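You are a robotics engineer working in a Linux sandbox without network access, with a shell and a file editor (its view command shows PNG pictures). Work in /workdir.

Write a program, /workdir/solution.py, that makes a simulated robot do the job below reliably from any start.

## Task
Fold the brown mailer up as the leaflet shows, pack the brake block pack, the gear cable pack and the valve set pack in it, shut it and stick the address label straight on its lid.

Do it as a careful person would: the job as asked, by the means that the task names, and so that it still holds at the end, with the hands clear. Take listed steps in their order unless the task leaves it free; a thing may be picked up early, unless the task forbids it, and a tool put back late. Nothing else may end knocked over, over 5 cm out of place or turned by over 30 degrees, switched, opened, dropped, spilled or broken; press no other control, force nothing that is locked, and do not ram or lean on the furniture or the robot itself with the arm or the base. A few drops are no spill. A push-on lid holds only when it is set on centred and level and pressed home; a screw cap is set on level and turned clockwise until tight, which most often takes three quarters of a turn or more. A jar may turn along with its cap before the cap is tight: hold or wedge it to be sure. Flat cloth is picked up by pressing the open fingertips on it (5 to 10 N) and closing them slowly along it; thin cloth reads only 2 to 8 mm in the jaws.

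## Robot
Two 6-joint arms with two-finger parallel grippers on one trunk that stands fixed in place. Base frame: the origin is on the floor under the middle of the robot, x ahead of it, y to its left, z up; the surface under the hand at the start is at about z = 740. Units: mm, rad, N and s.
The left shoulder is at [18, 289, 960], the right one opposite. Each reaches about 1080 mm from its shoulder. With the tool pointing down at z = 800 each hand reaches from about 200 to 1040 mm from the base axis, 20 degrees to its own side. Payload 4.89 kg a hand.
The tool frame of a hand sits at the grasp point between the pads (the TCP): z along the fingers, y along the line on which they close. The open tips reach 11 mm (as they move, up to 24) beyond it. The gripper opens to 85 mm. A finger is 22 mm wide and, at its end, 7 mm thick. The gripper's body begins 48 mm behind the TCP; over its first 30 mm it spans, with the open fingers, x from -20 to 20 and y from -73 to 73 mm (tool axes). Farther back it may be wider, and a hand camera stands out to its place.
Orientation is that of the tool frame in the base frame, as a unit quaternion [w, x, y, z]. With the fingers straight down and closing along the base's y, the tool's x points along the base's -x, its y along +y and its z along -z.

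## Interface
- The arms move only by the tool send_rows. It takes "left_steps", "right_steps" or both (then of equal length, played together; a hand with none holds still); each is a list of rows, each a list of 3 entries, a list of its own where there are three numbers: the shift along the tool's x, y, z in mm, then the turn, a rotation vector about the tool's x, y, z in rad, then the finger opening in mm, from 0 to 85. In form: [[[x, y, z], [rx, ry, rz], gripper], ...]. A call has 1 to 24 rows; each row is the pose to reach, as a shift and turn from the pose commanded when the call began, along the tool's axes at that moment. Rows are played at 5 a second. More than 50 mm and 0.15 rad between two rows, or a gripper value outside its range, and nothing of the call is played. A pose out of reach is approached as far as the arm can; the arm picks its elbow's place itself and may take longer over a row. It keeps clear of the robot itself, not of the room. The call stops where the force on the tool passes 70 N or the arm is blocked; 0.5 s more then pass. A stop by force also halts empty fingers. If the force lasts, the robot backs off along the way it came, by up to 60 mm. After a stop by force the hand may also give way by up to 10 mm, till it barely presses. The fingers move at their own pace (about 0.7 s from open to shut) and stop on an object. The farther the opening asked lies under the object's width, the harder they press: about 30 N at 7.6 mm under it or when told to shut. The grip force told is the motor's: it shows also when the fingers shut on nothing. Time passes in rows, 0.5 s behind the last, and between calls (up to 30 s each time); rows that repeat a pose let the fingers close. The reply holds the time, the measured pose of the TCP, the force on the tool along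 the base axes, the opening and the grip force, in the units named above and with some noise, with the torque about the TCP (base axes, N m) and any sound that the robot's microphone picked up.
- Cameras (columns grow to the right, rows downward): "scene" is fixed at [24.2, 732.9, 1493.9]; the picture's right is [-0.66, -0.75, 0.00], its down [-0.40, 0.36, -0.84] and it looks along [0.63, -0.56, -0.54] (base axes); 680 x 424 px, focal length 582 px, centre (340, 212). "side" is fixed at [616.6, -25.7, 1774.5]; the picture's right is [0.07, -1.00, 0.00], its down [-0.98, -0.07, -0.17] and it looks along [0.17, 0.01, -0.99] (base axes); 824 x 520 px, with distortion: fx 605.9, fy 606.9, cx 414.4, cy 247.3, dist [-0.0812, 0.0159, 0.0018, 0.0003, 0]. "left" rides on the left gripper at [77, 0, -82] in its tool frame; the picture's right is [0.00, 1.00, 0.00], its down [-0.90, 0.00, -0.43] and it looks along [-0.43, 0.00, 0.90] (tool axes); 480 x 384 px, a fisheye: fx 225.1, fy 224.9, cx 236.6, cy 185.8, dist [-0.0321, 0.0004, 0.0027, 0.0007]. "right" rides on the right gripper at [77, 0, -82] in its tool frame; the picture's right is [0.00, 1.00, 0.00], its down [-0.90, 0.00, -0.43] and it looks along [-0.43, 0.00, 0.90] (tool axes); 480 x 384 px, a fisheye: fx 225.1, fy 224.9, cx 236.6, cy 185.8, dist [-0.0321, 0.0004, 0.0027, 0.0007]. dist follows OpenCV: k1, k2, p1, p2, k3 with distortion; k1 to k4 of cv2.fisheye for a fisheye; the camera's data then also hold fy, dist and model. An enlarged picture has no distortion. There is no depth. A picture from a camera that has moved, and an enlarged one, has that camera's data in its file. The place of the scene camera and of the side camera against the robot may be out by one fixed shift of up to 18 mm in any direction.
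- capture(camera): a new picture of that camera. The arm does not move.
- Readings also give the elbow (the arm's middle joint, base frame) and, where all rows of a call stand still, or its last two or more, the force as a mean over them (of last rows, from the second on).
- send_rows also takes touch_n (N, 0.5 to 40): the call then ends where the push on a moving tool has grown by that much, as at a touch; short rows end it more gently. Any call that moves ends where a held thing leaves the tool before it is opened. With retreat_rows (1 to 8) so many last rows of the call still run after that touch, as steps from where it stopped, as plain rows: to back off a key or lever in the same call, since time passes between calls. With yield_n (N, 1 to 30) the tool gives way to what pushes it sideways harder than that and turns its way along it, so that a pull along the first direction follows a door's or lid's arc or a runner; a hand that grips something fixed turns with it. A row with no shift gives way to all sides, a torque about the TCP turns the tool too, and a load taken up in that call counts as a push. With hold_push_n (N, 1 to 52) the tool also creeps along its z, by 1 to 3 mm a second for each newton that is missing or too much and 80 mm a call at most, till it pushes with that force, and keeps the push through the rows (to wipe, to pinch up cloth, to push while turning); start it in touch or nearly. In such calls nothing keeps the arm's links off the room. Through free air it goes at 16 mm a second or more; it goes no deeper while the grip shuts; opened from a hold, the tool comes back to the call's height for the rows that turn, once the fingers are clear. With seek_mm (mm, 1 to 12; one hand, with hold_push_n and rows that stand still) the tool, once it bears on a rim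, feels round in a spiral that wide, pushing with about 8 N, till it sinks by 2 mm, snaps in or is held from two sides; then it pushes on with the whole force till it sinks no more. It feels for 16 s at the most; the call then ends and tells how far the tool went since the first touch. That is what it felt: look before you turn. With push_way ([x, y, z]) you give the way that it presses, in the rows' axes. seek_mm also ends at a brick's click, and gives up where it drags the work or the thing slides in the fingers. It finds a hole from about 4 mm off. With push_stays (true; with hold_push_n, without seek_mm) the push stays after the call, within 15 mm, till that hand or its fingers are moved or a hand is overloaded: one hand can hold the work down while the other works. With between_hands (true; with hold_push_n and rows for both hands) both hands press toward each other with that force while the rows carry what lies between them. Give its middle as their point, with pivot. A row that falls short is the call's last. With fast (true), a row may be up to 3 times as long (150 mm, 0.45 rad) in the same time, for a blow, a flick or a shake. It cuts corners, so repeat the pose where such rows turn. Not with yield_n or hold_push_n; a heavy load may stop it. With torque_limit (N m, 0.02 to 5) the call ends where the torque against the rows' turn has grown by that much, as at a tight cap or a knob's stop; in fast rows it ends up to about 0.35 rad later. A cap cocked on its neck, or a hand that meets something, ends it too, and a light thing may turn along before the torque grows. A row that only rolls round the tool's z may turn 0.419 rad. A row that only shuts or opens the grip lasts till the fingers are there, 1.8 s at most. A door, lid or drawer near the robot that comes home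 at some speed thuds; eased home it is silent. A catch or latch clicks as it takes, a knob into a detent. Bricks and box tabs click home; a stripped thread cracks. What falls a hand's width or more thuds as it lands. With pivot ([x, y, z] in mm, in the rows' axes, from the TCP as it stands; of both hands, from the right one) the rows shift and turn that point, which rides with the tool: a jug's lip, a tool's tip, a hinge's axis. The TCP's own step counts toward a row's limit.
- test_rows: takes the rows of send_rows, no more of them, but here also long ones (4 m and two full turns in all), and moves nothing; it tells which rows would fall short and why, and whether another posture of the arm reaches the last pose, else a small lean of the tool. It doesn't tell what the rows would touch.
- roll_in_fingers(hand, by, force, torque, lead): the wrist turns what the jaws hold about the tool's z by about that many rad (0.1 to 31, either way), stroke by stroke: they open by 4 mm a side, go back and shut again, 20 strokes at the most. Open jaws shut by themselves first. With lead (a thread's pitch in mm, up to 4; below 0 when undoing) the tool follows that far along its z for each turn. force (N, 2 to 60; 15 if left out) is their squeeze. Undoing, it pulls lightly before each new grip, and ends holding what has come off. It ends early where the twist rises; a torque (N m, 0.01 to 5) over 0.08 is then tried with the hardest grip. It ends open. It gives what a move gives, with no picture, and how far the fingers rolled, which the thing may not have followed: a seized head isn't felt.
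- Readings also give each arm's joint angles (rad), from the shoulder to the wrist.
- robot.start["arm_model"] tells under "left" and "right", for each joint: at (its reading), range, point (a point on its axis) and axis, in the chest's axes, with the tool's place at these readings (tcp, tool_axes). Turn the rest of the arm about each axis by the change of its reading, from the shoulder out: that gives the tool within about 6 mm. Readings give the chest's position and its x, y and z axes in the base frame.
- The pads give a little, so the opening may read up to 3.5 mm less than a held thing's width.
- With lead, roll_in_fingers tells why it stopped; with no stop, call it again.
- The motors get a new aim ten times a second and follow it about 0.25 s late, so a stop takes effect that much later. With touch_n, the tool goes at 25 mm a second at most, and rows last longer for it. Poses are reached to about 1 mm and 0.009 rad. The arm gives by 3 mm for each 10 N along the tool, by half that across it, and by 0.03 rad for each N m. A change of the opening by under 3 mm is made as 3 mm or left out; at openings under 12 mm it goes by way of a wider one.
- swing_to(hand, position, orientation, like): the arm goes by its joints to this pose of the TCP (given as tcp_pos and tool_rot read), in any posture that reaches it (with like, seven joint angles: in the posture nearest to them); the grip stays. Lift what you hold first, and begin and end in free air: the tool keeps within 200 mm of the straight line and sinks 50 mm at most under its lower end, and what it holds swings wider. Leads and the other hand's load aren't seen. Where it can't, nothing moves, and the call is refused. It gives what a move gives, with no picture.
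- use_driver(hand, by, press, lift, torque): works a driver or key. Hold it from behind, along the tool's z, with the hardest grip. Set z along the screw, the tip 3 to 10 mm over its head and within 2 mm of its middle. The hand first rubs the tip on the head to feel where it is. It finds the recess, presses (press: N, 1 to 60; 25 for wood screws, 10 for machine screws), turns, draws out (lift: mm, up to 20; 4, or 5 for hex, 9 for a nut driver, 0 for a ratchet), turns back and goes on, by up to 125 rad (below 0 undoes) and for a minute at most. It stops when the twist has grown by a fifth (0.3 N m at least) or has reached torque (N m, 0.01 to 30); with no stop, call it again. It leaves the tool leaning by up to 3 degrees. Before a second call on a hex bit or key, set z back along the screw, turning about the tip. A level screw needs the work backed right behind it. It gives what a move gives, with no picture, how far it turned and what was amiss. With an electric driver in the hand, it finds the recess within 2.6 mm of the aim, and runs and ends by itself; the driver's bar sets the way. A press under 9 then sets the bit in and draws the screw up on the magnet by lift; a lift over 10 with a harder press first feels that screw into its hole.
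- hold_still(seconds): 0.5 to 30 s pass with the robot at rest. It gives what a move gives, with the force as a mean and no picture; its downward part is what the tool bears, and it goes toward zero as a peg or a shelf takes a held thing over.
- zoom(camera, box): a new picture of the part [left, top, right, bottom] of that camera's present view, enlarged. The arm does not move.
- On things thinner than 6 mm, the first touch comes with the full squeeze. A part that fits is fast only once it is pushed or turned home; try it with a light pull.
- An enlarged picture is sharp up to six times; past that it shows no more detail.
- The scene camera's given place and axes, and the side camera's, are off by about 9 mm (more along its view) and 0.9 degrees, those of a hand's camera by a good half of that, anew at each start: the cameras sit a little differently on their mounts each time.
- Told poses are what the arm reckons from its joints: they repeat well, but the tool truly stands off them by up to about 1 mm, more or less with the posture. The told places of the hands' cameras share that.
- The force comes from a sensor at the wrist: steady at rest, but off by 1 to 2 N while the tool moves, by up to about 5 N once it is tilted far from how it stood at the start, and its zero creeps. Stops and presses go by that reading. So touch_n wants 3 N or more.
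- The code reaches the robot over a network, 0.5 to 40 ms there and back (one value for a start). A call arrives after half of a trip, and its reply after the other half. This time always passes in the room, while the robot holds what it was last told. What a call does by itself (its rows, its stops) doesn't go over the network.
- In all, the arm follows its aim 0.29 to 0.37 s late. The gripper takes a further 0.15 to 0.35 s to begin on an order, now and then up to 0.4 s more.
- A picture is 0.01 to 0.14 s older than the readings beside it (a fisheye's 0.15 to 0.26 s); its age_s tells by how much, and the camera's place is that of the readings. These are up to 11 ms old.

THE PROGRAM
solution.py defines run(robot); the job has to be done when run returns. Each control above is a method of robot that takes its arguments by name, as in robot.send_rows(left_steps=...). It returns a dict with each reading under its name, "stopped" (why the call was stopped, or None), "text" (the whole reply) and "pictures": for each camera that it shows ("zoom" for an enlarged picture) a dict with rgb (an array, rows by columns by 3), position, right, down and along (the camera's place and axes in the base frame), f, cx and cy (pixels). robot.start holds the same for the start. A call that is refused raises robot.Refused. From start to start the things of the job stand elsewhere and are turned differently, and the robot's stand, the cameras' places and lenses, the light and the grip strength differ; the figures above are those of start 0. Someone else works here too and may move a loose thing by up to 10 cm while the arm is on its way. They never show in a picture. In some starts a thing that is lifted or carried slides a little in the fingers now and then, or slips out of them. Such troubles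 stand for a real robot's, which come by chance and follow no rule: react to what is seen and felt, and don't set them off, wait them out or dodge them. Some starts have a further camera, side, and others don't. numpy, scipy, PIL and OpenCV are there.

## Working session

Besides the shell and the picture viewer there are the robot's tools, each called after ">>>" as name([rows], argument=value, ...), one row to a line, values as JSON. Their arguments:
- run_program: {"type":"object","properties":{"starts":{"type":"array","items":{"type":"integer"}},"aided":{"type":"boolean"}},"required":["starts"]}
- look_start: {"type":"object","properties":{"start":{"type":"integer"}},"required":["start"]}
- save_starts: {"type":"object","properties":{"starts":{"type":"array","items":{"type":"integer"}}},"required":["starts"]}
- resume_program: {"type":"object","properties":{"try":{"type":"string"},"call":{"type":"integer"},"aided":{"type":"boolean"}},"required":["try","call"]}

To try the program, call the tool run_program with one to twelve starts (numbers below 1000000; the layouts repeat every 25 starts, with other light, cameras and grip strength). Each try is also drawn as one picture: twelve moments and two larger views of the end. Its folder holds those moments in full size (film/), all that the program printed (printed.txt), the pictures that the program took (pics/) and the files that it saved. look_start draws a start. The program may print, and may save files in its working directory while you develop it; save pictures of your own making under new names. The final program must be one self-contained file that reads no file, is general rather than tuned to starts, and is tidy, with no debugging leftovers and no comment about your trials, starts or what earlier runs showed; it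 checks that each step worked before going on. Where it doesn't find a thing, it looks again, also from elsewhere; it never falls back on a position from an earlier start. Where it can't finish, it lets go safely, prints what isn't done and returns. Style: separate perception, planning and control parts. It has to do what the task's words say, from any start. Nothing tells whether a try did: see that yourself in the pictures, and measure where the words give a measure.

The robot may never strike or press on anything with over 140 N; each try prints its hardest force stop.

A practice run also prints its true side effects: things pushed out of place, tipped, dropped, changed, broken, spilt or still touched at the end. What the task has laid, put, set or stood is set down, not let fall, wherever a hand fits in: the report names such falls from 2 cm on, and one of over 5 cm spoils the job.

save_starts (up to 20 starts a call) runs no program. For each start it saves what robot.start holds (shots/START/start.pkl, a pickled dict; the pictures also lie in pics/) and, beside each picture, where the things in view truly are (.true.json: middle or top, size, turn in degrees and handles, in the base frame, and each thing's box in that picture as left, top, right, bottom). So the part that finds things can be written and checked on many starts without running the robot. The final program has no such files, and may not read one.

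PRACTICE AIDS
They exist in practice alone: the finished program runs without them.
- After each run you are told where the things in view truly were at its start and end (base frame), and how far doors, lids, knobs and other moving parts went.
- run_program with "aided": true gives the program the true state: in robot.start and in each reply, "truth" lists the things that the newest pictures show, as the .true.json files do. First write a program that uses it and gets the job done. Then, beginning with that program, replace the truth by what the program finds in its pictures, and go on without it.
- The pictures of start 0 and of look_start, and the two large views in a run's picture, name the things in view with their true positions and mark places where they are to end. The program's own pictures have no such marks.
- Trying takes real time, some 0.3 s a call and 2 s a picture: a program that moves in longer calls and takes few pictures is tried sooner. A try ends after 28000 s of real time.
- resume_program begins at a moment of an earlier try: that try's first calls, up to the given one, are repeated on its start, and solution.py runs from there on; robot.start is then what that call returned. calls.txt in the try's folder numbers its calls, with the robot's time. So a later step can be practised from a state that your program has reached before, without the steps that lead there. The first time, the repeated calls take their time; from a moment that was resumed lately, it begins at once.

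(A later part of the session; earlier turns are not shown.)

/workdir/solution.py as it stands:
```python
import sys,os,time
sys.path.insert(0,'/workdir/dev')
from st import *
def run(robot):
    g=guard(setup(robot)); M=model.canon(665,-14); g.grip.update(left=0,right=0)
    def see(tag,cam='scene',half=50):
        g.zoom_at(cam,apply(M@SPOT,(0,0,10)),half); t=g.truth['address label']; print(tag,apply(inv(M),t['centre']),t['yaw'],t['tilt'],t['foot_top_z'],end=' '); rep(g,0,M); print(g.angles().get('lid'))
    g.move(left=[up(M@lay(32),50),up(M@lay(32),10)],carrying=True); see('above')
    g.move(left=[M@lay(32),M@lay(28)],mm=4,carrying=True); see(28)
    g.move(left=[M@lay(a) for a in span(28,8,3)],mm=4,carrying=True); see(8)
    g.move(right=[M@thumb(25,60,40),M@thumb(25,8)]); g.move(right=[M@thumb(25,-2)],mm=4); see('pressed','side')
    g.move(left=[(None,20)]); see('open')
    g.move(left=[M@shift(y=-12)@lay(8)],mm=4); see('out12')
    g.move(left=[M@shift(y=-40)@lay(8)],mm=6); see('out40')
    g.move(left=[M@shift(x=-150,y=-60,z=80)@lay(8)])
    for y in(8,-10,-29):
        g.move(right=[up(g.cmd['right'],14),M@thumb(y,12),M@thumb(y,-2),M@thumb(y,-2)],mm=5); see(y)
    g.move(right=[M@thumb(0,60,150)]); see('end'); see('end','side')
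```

```bash
cd /workdir; wc -l src/*.py; cat src/1_geometry.py; cat dev/build.py
```

```text
  274 src/1_geometry.py
  332 src/2_perception.py
  625 src/3_planning.py
  163 src/4_control.py
  510 src/5_job.py
 1904 total
"""Fold a flat mailer up, put three packs in it, shut it and stick a label on its lid.

The file has five parts: geometry, perception, planning, control and the job.
Lengths are in mm and angles in degrees, except for the arms' joint angles (rad).
A pose is a 4 x 4 matrix. The mailer's frame has its origin on the table under the middle
of its base, x towards its right side, y towards its lid and z up. "Folds" is a dict of
crease angles, each named after the panel that it turns; a missing one lies flat.
"""
import re
from collections import namedtuple
from itertools import combinations, permutations, product

import cv2
import numpy as np
from scipy.spatial.transform import Rotation


class Trouble(Exception):
    """A step did not go as it should."""


# ======================================================================================
# Geometry: poses, the things of the job and the robot's body
# ======================================================================================

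TABLE = 740.0
HANDS = ('left', 'right')
OTHER = {'left': 'right', 'right': 'left'}
DOWN = np.array([0.0, 0.0, -1.0])


def unit(vector):
    return np.asarray(vector, float) / np.linalg.norm(vector)


def sin_cos(angle):
    return np.sin(np.radians(angle)), np.cos(np.radians(angle))


def span(first, last, step):
    """Even steps from first to last, none longer than step."""
    return np.linspace(first, last, int(abs(last - first) / step) + 2)


def pose(point, rotation=np.eye(3)):
    matrix = np.eye(4)
    matrix[:3, :3], matrix[:3, 3] = rotation, point
    return matrix


def shift(x=0.0, y=0.0, z=0.0):
    return pose((x, y, z))


def turn(axis, angle, about=(0, 0, 0)):
    rotation = cv2.Rodrigues(unit(axis) * np.radians(angle))[0]
    return pose(about - rotation @ about, rotation)


def planar(x, y, yaw, z=0.0):
    sin, cos = sin_cos(yaw)
    return pose((x, y, z), [[cos, -sin, 0], [sin, cos, 0], [0, 0, 1]])


def yaw_of(frame):
    return float(np.degrees(np.arctan2(frame[1, 0], frame[0, 0])))


def inverse(frame):
    return pose(-frame[:3, :3].T @ frame[:3, 3], frame[:3, :3].T)


def apply(frame, points):
    return np.asarray(points, float) @ frame[:3, :3].T + frame[:3, 3]


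def raised(frame, height):
    return shift(z=height) @ frame


def twist(a, b):
    """The rotation vector (rad, in a's axes) that turns pose a like pose b."""
    return Rotation.from_matrix(a[:3, :3].T @ b[:3, :3]).as_rotvec()


def apart(a, b):
    """The distance and the angle between two poses."""
    return np.linalg.norm(a[:3, 3] - b[:3, 3]), np.degrees(np.linalg.norm(twist(a, b)))


def blend(a, b, part):
    return pose(a[:3, 3] + part * (b[:3, 3] - a[:3, 3]), a[:3, :3] @ cv2.Rodrigues(part * twist(a, b))[0])


def axes(z, x):
    """The rotation with this z axis whose x axis is nearest to x."""
    z = unit(z)
    x = unit(x - z * (z @ x))
    return np.column_stack([x, np.cross(z, x), z])


def rectangle(left, right, near, far):
    return [(left, near), (right, near), (right, far), (left, far)]


class Slab:
    """A flat solid: a convex, counter-clockwise outline from z = 0 to its thickness."""

    def __init__(self, corners, thickness):
        self.corners = np.array(corners, float)
        self.thickness = thickness
        self.sides = np.roll(self.corners, -1, axis=0) - self.corners
        rim = np.vstack([np.linspace(corner, corner + side, int(np.linalg.norm(side) / 5) + 1, endpoint=False)
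                         for corner, side in zip(self.corners, self.sides)])
        self.rims = np.stack([np.column_stack([rim, np.full(len(rim), z)]) for z in (0, thickness)])

    def distance(self, points):
        """How far points lie outside the outline, seen along z; below zero inside it."""
        offsets = np.asarray(points, float)[..., None, :2] - self.corners
        parts = np.clip((offsets * self.sides).sum(-1) / (self.sides ** 2).sum(-1), 0, 1)
        distance = np.linalg.norm(offsets - parts[..., None] * self.sides, axis=-1).min(-1)
        inside = (self.sides[:, 0] * offsets[..., 1] >= self.sides[:, 1] * offsets[..., 0]).all(-1)
        return np.where(inside, -distance, distance)


def block(length, width, height):
    return Slab(rectangle(-length / 2, length / 2, -width / 2, width / 2), height)


CARD = 3.0
Panel = namedtuple('Panel', 'parent hinge axis slab')


def lay_out_panels():
    """The panels of the flat mailer, each after its parent. The base may rock on its back crease."""
    def panel(parent, hinge, axis, corners):
        return Panel(parent, (*hinge, CARD / 2), axis, Slab(corners, CARD))

    panels = {
        'base': panel(None, (0, 54), (-1, 0, 0), rectangle(-93.4, 93.4, -54, 54)),
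        'front wall': panel('base', (0, -54), (-1, 0, 0), rectangle(-91, 91, -113, -54)),
        'back wall': panel('base', (0, 54), (1, 0, 0), rectangle(-91, 91, 54, 112.8)),
        'lid': panel('back wall', (0, 112.8), (1, 0, 0), rectangle(-83, 83, 112.8, 217.5)),
        'tuck': panel('lid', (0, 217.5), (1, 0, 0), [(-77.8, 217.5), (77.8, 217.5), (77.8, 250), (72, 264),
                                                     (58, 270.3), (-58, 270.3), (-72, 264), (-77.8, 250)]),
    }
    ear = [(90, 57.5), (140, 57.5), (140, 95.5), (116, 109), (90, 111.5)]
    right_half = (
        ('back ear', 'back wall', 90, ear),
        ('front ear', 'front wall', 90, [(x, -y) for x, y in reversed(ear)]),
        ('outer wall', 'base', 93.4, rectangle(93.4, 152.3, -55.5, 55.5)),
        ('wall top', 'outer wall', 152.3, rectangle(152.3, 159.1, -51.5, 51.5)),
        ('inner wall', 'wall top', 159.1, [(159.1, -51.5), (216.8, -48.3), (216.8, 48.3), (159.1, 51.5)]),
        ('wing', 'lid', 82.2, [(82.2, 115), (97, 118.5), (109, 127), (120, 140), (132.3, 161), (132.3, 194),
                               (82.2, 211)]),
    )
    for (side, sign), (name, parent, crease, corners) in product((('right', 1), ('left', -1)), right_half):
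        parent = parent if parent in panels else f'{side} {parent}'
        corners = [(sign * x, y) for x, y in corners][::sign]
        panels[f'{side} {name}'] = panel(parent, (sign * crease, 0), (0, -sign, 0), corners)
    return panels


PANELS = lay_out_panels()


def panel_frames(folds):
    """For each panel, the pose that takes it from the flat mailer to the folded one."""
    frames = {None: np.eye(4)}
    for name, panel in PANELS.items():
        frames[name] = frames[panel.parent] @ turn(panel.axis, folds.get(name, 0), panel.hinge)
    return frames


def mailer_solids(mailer, folds):
    frames = panel_frames(folds)
    return [(mailer @ frames[name], panel.slab) for name, panel in PANELS.items()]


def solid_points(solids):
    return np.vstack([apply(frame, slab.rims.reshape(-1, 3)) for frame, slab in solids])


class Pack(namedtuple('Pack', 'name length width height hue')):
    """A pack's frame lies on the table under its middle, with x along its length."""

    @property
    def slab(self):
        return block(self.length, self.width, self.height)


PACKS = (Pack('brake block pack', 78, 42, 18, hue=350),
         Pack('gear cable pack', 75, 52, 16, hue=222),
         Pack('valve set pack', 60, 36, 17, hue=47))

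# The label's frame lies in its middle, with y towards the top of its print. On its stand,
# the lower end of the label is free.
LABEL = block(50, 76, 0.1)
LABEL_HEIGHT = 60.0
STAND_FOOT = (shift(y=32, z=-LABEL_HEIGHT), block(80, 100, 20))


def tip_length(opening):
    """How far the fingertips stand out beyond the tool's origin."""
    return float(np.interp(opening, [0, 20, 40, 60, 85], [24, 23.6, 21.8, 18.5, 11]))


def finger_points(opening, finger):
    """Points along the edges of one finger (+1 or -1 along the tool's y), in the tool's frame."""
    pad = [(x, y, z) for x in (-11, 11) for y in (0, 7) for z in (0, -37.5)]
    link = [(x, y, z) for x in (-7.5, 7.5) for y, z in ((6, -6.5), (11, -6.5), (13, -12), (13, -42))]
    points = np.vstack([np.linspace(a, b, 24) for part in (pad, link) for a, b in combinations(part, 2)])
    return (points + (0, opening / 2, tip_length(opening))) * (1, finger, 1)


def hand_balls(opening):
    """Balls (x, y, z, radius) that cover a hand, in the tool's frame."""
    half, tip = opening / 2, tip_length(opening)
    finger = [(half + 5, tip - depth, 13) for depth in (6, 18, 30)]
    finger += [(half + 9, tip - 46, 20), (half + 24, tip - 48, 18), (half / 2 + 38, tip / 2 - 50, 18),
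               (half / 4 + 55, -65 - half / 2, 19), (half / 2 + 10, -52, 24), (26, -82, 29)]
    balls = [(0, sign * y, z, radius) for y, z, radius in finger for sign in (1, -1)]
    balls += [(0, 0, z, 44) for z in (-120, -150, -180)] + [(-40, 0, -105, 30), (84, 0, -102, 28)]
    return np.array(balls, float)


class Arm:
    """The kinematics of one arm, from the model that the robot tells."""

    MOVING = [0, 1, 3, 4, 5, 6]

    def __init__(self, start, hand):
        model = start['arm_model'][hand]
        chest = pose(start['chest position'], np.array(start['chest axes']).T)
        self.zero = np.array(model['at'])[self.MOVING]
        self.limits = np.array(model['range'])[self.MOVING]
        self.points = apply(chest, np.array(model['point'])[self.MOVING])
        self.axes = np.array([unit(chest[:3, :3] @ model['axis'][joint]) for joint in self.MOVING])
        tool_axes = np.array(model['tool_axes'])
        self.tool = chest @ pose(model['tcp'], axes(tool_axes[2], tool_axes[0]))

    def chain(self, joints):
        """The joints' points and axes, and the tool's pose."""
        frame, points, directions = np.eye(4), [], []
        for point, axis, angle in zip(self.points, self.axes, np.degrees(joints - self.zero)):
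            frame = frame @ turn(axis, angle, point)
            points.append(apply(frame, point))
            directions.append(frame[:3, :3] @ axis)
        return np.array(points), np.array(directions), frame @ self.tool

    def solve(self, target, joints):
        """The joint angles near the given ones that put the tool at the target, or None."""
        for _ in range(40):
            points, directions, tool = self.chain(joints)
            error = np.concatenate([(target[:3, 3] - tool[:3, 3]) / 300, tool[:3, :3] @ twist(tool, target)])
            if np.abs(error).max() < 1e-3:
                within = (joints > self.limits[:, 0] + 0.03) & (joints < self.limits[:, 1] - 0.03)
                return joints if within.all() else None
            jacobian = np.vstack([np.cross(directions, tool[:3, 3] - points).T / 300, directions.T])
            step = jacobian.T @ np.linalg.solve(jacobian @ jacobian.T + 1e-4 * np.eye(6), error)
            joints = joints + step * min(1, 0.3 / np.abs(step).max())
        return None

    def balls(self, joints):
        """Balls (x, y, z, radius) that cover the arm down to the hand."""
        points, directions, tool = self.chain(joints)
        _, shoulder, elbow, wrist_1, wrist_2, wrist_3 = points
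        across = directions[2] * np.sign((wrist_2 - wrist_1) @ directions[2])
        onward = unit(wrist_3 - wrist_2)
        links = ((shoulder, elbow + 130 * across, 60), (elbow + 150 * across, elbow - 25 * across, 62),
                 (elbow, wrist_1, 46), (wrist_1 - 35 * across, wrist_2 + 10 * across, 46),
                 (wrist_2 - 25 * onward, wrist_3 + 10 * onward, 46),
                 (wrist_3 - 25 * tool[:3, 2], apply(tool, (0, 0, -200)), 46))
        return np.vstack([np.linspace((*a, radius), (*b, radius), 10) for a, b, radius in links])
import glob,sys
def source(): return '\n\n'.join(open(f).read() for f in sorted(glob.glob('/workdir/src/[1-5]_*.py')))
def load():
    import types; m=types.ModuleType('sol'); open('/tmp/sol_dev.py','w').write(source()); exec(compile(source(),'/tmp/sol_dev.py','exec'),m.__dict__); return m
if __name__=='__main__':
    tail=''.join('\n\n'+open(f).read() for f in sys.argv[1:])
    open('/workdir/solution.py','w').write(source()+tail)
```

```bash
cd /workdir; cat src/2_perception.py
```

```text
# ======================================================================================
# Perception: from pictures to poses and fold angles
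# ======================================================================================
# A thing is first searched for on a grid, by the colours under its points. Then its
# outline is fitted to the edges in the pictures.

Fit = namedtuple('Fit', 'values support')

CELL = 4
WHOLE_TABLE = (560, 1100, -700, 700)
ON_TABLE = (30, 30, 0, 0, 0, 15)


class Shot:
    """A white-balanced picture, its camera, and which of its pixels the robot does not hide."""

    def __init__(self, camera, picture, mount, balls):
        self.camera = camera
        self.told = pose(picture['position'], axes(picture['along'], np.array(picture['right'])))
        self.frame = self.told @ mount
        self.focal = np.array([picture['f'], picture.get('fy', picture['f'])])
        self.centre = np.array([picture['cx'], picture['cy']])
        self.fisheye = picture['dist'] if picture.get('model') == 'fisheye' else None
        rgb = np.asarray(picture['rgb'], np.float32)
        self.size = rgb.shape[:2]
        self.seen = self.unhidden(balls)
        self.rgb = self.balanced(rgb)
        self.hue, self.saturation, _ = cv2.split(cv2.cvtColor(cv2.blur(self.rgb, (2, 2)), cv2.COLOR_RGB2HSV))

    def project(self, points, frame=None):
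        local = apply(inverse(self.frame if frame is None else frame), points)
        if self.fisheye is None:
            return self.centre + self.focal * local[..., :2] / np.maximum(local[..., 2:], 1)
        radius = np.maximum(np.linalg.norm(local[..., :2], axis=-1, keepdims=True), 1e-9)
        angle = np.arctan2(radius, local[..., 2:])
        bent = angle * np.polyval([*self.fisheye[::-1], 1], np.minimum(angle, 1.4) ** 2)
        return self.centre + self.focal * local[..., :2] * bent / radius

    def unhidden(self, balls):
        seen = np.ones(self.size, np.uint8)
        if self.fisheye is not None:
            rows, columns = np.indices(self.size)
            seen[np.hypot(columns - self.centre[0], rows - self.centre[1]) > self.focal[0]] = 0
        local = apply(inverse(self.frame), balls[:, :3])
        ring = np.array([(*sin_cos(angle), 0) for angle in range(0, 360, 30)])
        for ball, (x, y, z) in zip(balls, local):
            distance = np.linalg.norm((x, y, z))
            if z > 0 and distance > ball[3] + 15:
                radius = (ball[3] + 3) / np.sqrt(1 - (ball[3] / distance) ** 2)
                rim = radius * ring @ axes(ball[:3] - self.frame[:3, 3], self.frame[:3, 0] + 0.01).T
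                cv2.fillPoly(seen, [np.clip(self.project(ball[:3] + rim), -3000, 3000).astype(np.int32)], 0)
        return seen > 0

    def balanced(self, rgb):
        """The picture scaled so that the bright greys, mostly the table, come out as 1."""
        pixels = rgb[self.seen] + 1
        greys = pixels[pixels.max(axis=1) < 1.35 * pixels.min(axis=1)]
        greys = greys if len(greys) > 500 else pixels
        brightness = greys.sum(axis=1)
        return rgb / np.median(greys[brightness >= np.percentile(brightness, 60)], axis=0)

    @staticmethod
    def sample(image, pixels):
        pixels = pixels.astype(np.float32)
        return cv2.remap(image.astype(np.float32), pixels[..., 0], pixels[..., 1], cv2.INTER_LINEAR)

    def cover(self, solids, frame=None):
        """The pixels that the solids take up."""
        mask = np.zeros(self.size, np.uint8)
        for place, slab in solids:
            low, high = np.clip(self.project(apply(place, slab.rims), frame), -2000, 2000)
            for layer in np.linspace(low, high, int(slab.thickness / 1.5) + 1):
                cv2.fillPoly(mask, [np.rint(layer * 8).astype(np.int32)], 1, shift=3)
        return mask > 0

    def coloured(self, hue, within, saturation):
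        return ((np.abs((self.hue - hue + 180) % 360 - 180) < within) & (self.saturation > saturation)
                & (self.rgb.max(axis=2) > 0.08))

    def pack_colour(self, pack):
        return self.coloured(pack.hue, 8, 0.62) if pack.hue < 90 else self.coloured(pack.hue, 18, 0.45)


class Look(namedtuple('Look', 'shot tone vote usable')):
    """A shot as it shows one thing.

    tone is higher on the thing than round it; vote is 1 where a pixel looks like the thing,
    -1 where it does not and 0 where it can't be told; usable marks where edges may be sought.
    """


def card_look(shot):
    packs = np.any([shot.pack_colour(pack) for pack in PACKS], axis=0).astype(np.uint8)
    usable = shot.seen & ~(cv2.dilate(cv2.morphologyEx(packs, cv2.MORPH_OPEN, np.ones((2, 2))), np.ones((7, 7))) > 0)
    vote = np.where(shot.coloured(32, 16, 0.2), 1.0, -1.0) * usable
    return Look(shot, shot.rgb[..., 0] - shot.rgb[..., 2], vote, usable)


def pack_look(shot, pack):
    """The tone is the pack's own colour, with grey and the brown of the card taken out."""
    red, green, blue = cv2.split(shot.rgb)
    if pack.hue < 90:
        tone = (green - blue) - 0.5 * (red - blue)
    else:
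        tone = blue - red if pack.hue < 300 else (red - green) - (green - blue)
    colour = cv2.morphologyEx(shot.pack_colour(pack).astype(np.uint8), cv2.MORPH_CLOSE, np.ones((5, 5)))
    return Look(shot, tone, np.where(colour, 1.0, -1.0) * shot.seen, shot.seen)


def label_look(shot):
    white = shot.rgb.min(axis=2)
    return Look(shot, white, np.clip((white - 0.4) * 5, -1, 1) * shot.seen, shot.seen)


def search(looks, points, weights, area, yaws):
    """The pose on the table at which the weighted points get the most votes, and their mean vote."""
    heights = np.round(points[:, 2] / 6) * 6
    pad = int(np.linalg.norm(points[:, :2], axis=1).max() / CELL) + 1
    xs, ys = (np.arange(low - pad * CELL, high + pad * CELL, CELL) for low, high in (area[:2], area[2:]))
    layers = {}
    for height in set(heights):
        grid = np.stack(np.meshgrid(xs, ys, [TABLE + height], indexing='ij'), axis=-1)[:, :, 0]
        votes = np.array([look.shot.sample(look.vote, look.shot.project(grid)) for look in looks])
        layers[height] = votes.sum(axis=0) / np.maximum(np.abs(votes).sum(axis=0), 1)
    rows, columns = len(xs) - 2 * pad, len(ys) - 2 * pad
    best = (-np.inf, None)
    for yaw in yaws:
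        cells = np.rint(apply(planar(0, 0, yaw), points)[:, :2] / CELL).astype(int) + pad
        score = np.zeros((rows, columns), np.float32)
        for (i, j), height, weight in zip(cells, heights, weights):
            score += weight * layers[height][i:i + rows, j:j + columns]
        _, top, _, (j, i) = cv2.minMaxLoc(score)
        if top > best[0]:
            best = (top, planar(xs[i + pad], ys[j + pad], yaw, TABLE))
    return best[1], best[0] / np.abs(weights).sum()


def around(thing, reach=130):
    x, y = thing[:2, 3]
    return x - reach, x + reach, y - reach, y + reach


def grid_on(slab, spacing, inner, outer):
    """Points on a slab's top that lie between two distances outside its outline."""
    low, high = slab.corners.min(axis=0) - max(outer, 0), slab.corners.max(axis=0) + max(outer, 0)
    points = np.array([(x, y, slab.thickness) for x in span(low[0] + 3, high[0] - 3, spacing)
                       for y in span(low[1] + 3, high[1] - 3, spacing)])
    distance = slab.distance(points)
    return points[(distance > inner) & (distance < outer)]


def outline(shot, solids, frame):
    """Which rim points of the solids lie on their joint outline, with pixels and outward normals."""
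    cover = shot.cover(solids, frame)
    indices, pixels, normals, first = [], [], [], 0
    for place, slab in solids:
        rims = shot.project(apply(place, slab.rims), frame)
        ahead = np.roll(rims[0], -1, axis=0) - rims[0]
        normal = ahead[:, ::-1] * (1, -1) / (np.linalg.norm(ahead, axis=1, keepdims=True) + 1e-9)
        normal *= np.sign((normal * (rims[0] - rims[0].mean(axis=0))).sum())
        count = rims.shape[1]
        outer = (((rims[1] - rims[0]) * normal).sum(axis=1) > 0) * count + np.arange(count)
        indices.append(first + outer)
        pixels.append(rims.reshape(-1, 2)[outer])
        normals.append(normal)
        first += 2 * count
    indices, pixels, normals = map(np.concatenate, (indices, pixels, normals))
    across = shot.sample(cover, pixels[:, None] + normals[:, None] * np.array([-3, 1.8, 4])[:, None])
    keep = (across[:, 0] > 0.9) & (across[:, 1:] < 0.3).all(axis=1)
    return indices[keep], pixels[keep], normals[keep]


def edge_offsets(look, pixels, normals, reach, contrast):
    """How far along each normal the tone drops: NaN where it does not, inf where that can't be seen."""
    if not len(pixels):
        return np.zeros(0)
    steps = np.arange(-reach - 2.5, reach + 2.6, 0.5)
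    line = pixels[:, None] + normals[:, None] * steps[:, None]
    tone = look.shot.sample(look.tone, line)
    means = np.lib.stride_tricks.sliding_window_view(tone, 4, axis=1).mean(axis=2)
    inside, outside, places = means[:, :-5], means[:, 5:], steps[4:-4]
    drop = inside - outside
    clear = (drop > 0.025) & (drop > contrast * inside) & (inside > 0.025)
    best = np.clip((drop * clear / (1 + (places / reach) ** 2)).argmax(axis=1), 1, len(places) - 2)
    before, peak, after = (drop[np.arange(len(best)), best + k] for k in (-1, 0, 1))
    offsets = places[best] + np.clip(0.25 * (after - before) / np.maximum(2 * peak - before - after, 1e-6), -0.5, 0.5)
    offsets[~clear[np.arange(len(best)), best]] = np.nan
    offsets[look.shot.sample(look.usable, line).min(axis=1) < 0.99] = np.inf
    return offsets


def fit_outline(looks, model, spread, contrast, reaches=(10, 7, 4, 3)):
    """Fit the values, which start at 0 and may be off by about spread, to the edges in the looks.

    model(values) gives the solids and the cameras' poses. The support is the share of the
    visible outline that ends up on an edge.
    """
    spread = np.array(spread, float)
    values, support = np.zeros(len(spread)), 0.0
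    for reach in reaches:
        solids, frames = model(values)
        marks, visible = [], 0
        for look, frame in zip(looks, frames):
            indices, pixels, normals = outline(look.shot, solids, frame)
            offsets = edge_offsets(look, pixels, normals, reach, contrast)
            found = np.isfinite(offsets)
            visible += np.count_nonzero(~np.isinf(offsets))
            marks.append((indices[found], pixels[found] + normals[found] * offsets[found, None], normals[found]))

        def misses(trial):
            trial_solids, trial_frames = model(trial)
            points = solid_points(trial_solids)
            return np.concatenate([((edges - look.shot.project(points[chosen], place)) * across).sum(axis=1)
                                   for look, place, (chosen, edges, across) in zip(looks, trial_frames, marks)])

        miss = misses(values)
        if len(miss) < 12:
            return Fit(values, 0.0)
        slopes = np.column_stack([(miss - misses(values + 0.01 * step)) * 100 if step.any() else 0 * miss
                                  for step in np.diag(spread)])
        prior, step = values / np.maximum(spread, 1e-9), np.zeros(len(spread))
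        for scale in np.geomspace(reach / 2, 0.6, 6):
            weighted = slopes.T / (1 + ((miss - slopes @ step) / scale) ** 2) ** 2
            step = np.linalg.solve(weighted @ slopes + 4 * np.eye(len(spread)), weighted @ miss - 4 * prior)
        values = values + step * spread
        support = np.count_nonzero(np.abs(miss - slopes @ step) < 1.5) / visible
    return Fit(values, support)


def nudge(values):
    """The pose for a shift and a rotation vector (degrees)."""
    return pose(values[:3], cv2.Rodrigues(np.radians(values[3:6]))[0])


def fit_thing(looks, frame, slab, spread, contrast):
    """A slab's pose near the frame, and the support for it."""
    cameras = [look.shot.frame for look in looks]
    fit = fit_outline(looks, lambda values: ([(frame @ nudge(values), slab)], cameras), spread, contrast)
    return frame @ nudge(fit.values), fit.support


class Eyes:
    """Finds the things in shots. Each method gives None where it does not see its thing."""

    def __init__(self):
        self.mounts = {}

    def shot(self, camera, picture, balls):
        return Shot(camera, picture, self.mounts.get(camera, np.eye(4)), balls)

    def calibrate(self, shots, mailer):
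        """Learn how the hands' cameras really sit, from several views of the flat mailer."""
        def mounts(values):
            return {hand: nudge(part) for hand, part in zip(HANDS, values[6:].reshape(2, 6))}

        def model(values):
            cameras = [shot.told @ mounts(values)[shot.camera] for shot in shots]
            return mailer_solids(mailer @ nudge(values), {}), cameras

        spread = ON_TABLE + 2 * (8, 8, 8, 1, 1, 1)
        fit = fit_outline([card_look(shot) for shot in shots], model, spread, 0.6, (12, 10, 7, 4, 3, 3))
        if fit.support < 0.75:
            return None
        self.mounts = mounts(fit.values)
        for shot in shots:
            shot.frame = shot.told @ self.mounts[shot.camera]
        return mailer @ nudge(fit.values)

    @staticmethod
    def search_mailer(looks, folds, area, yaws):
        frames = panel_frames(folds)
        points = np.vstack([apply(frames[name], grid_on(panel.slab, 26, -np.inf, -2))
                            for name, panel in PANELS.items()])
        return search(looks, points, np.ones(len(points)), area, yaws)

    def flat_mailer(self, shots):
        """The rough pose of the flat mailer, wherever it lies."""
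        mailer, score = self.search_mailer([card_look(shot) for shot in shots], {}, WHOLE_TABLE, range(0, 360, 4))
        return mailer if score > 0.55 else None

    def mailer(self, shots, near, guesses, loose):
        """The mailer's pose and folds, from the guess at its folds that suits the pictures best."""
        looks = [card_look(shot) for shot in shots]
        cameras = [shot.frame for shot in shots]

        def votes(mailer, folds):
            return sum(look.vote[look.shot.cover(mailer_solids(mailer, folds))].sum() for look in looks)

        def refine(mailer, folds):
            def state(values):
                bent = {name: folds.get(name, 0) + change for name, change in zip(loose, values[6:])}
                return mailer @ nudge(values), {**folds, **bent}

            fit = fit_outline(looks, lambda values: (mailer_solids(*state(values)), cameras),
                              ON_TABLE + tuple(loose.values()), 0.6)
            return fit.support, *state(fit.values)

        best = refine(near, max(guesses, key=lambda folds: votes(near, folds)))
        if best[0] < 0.75:
            yaws = yaw_of(near) + np.arange(-45, 46, 3)
            fits = [refine(self.search_mailer(looks, folds, around(near), yaws)[0], folds) for folds in guesses]
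            best = max(best, *fits, key=lambda fit: fit[0])
        return best[1:] if best[0] > 0.6 else None

    def pack(self, shots, pack, area=WHOLE_TABLE, floor=0.0):
        looks = [pack_look(shot, pack) for shot in shots]
        top, ring = grid_on(pack.slab, 9, -np.inf, -2), grid_on(pack.slab, 14, 6, 20)
        weights = np.concatenate([np.full(len(top), 2 / len(top)), np.full(len(ring), -1 / len(ring))])
        frame, score = search(looks, np.vstack([top, ring]) + (0, 0, floor), weights, area, range(0, 180, 6))
        if score < 0.3:
            return None
        frame, support = fit_thing(looks, raised(frame, floor), pack.slab, ON_TABLE, 0.5)
        return frame if support > 0.4 else None

    def label_on_stand(self, shots, area=WHOLE_TABLE):
        """The white label over its dark stand, whose foot lies towards the label's top."""
        looks = [label_look(shot) for shot in shots]
        place, foot = STAND_FOOT
        dark = apply(place, grid_on(foot, 12, -np.inf, -2))
        groups = ((grid_on(LABEL, 10, -np.inf, -2), 1), (dark[LABEL.distance(dark) > 12], -1),
                  (apply(place, grid_on(foot, 20, 25, 50)), 0.7))
        points = np.vstack([group for group, _ in groups]) + (0, 0, LABEL_HEIGHT)
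        weights = np.concatenate([np.full(len(group), weight / len(group)) for group, weight in groups])
        frame, score = search(looks, points, weights, area, range(0, 360, 6))
        if score < 0.5:
            return None
        frame, support = fit_thing(looks, raised(frame, LABEL_HEIGHT), LABEL, ON_TABLE, 0.08)
        return frame if support > 0.5 else None

    def label_near(self, shots, frame, spread):
        frame, support = fit_thing([label_look(shot) for shot in shots], frame, LABEL, spread, 0.2)
        return frame if support > 0.5 else None
```

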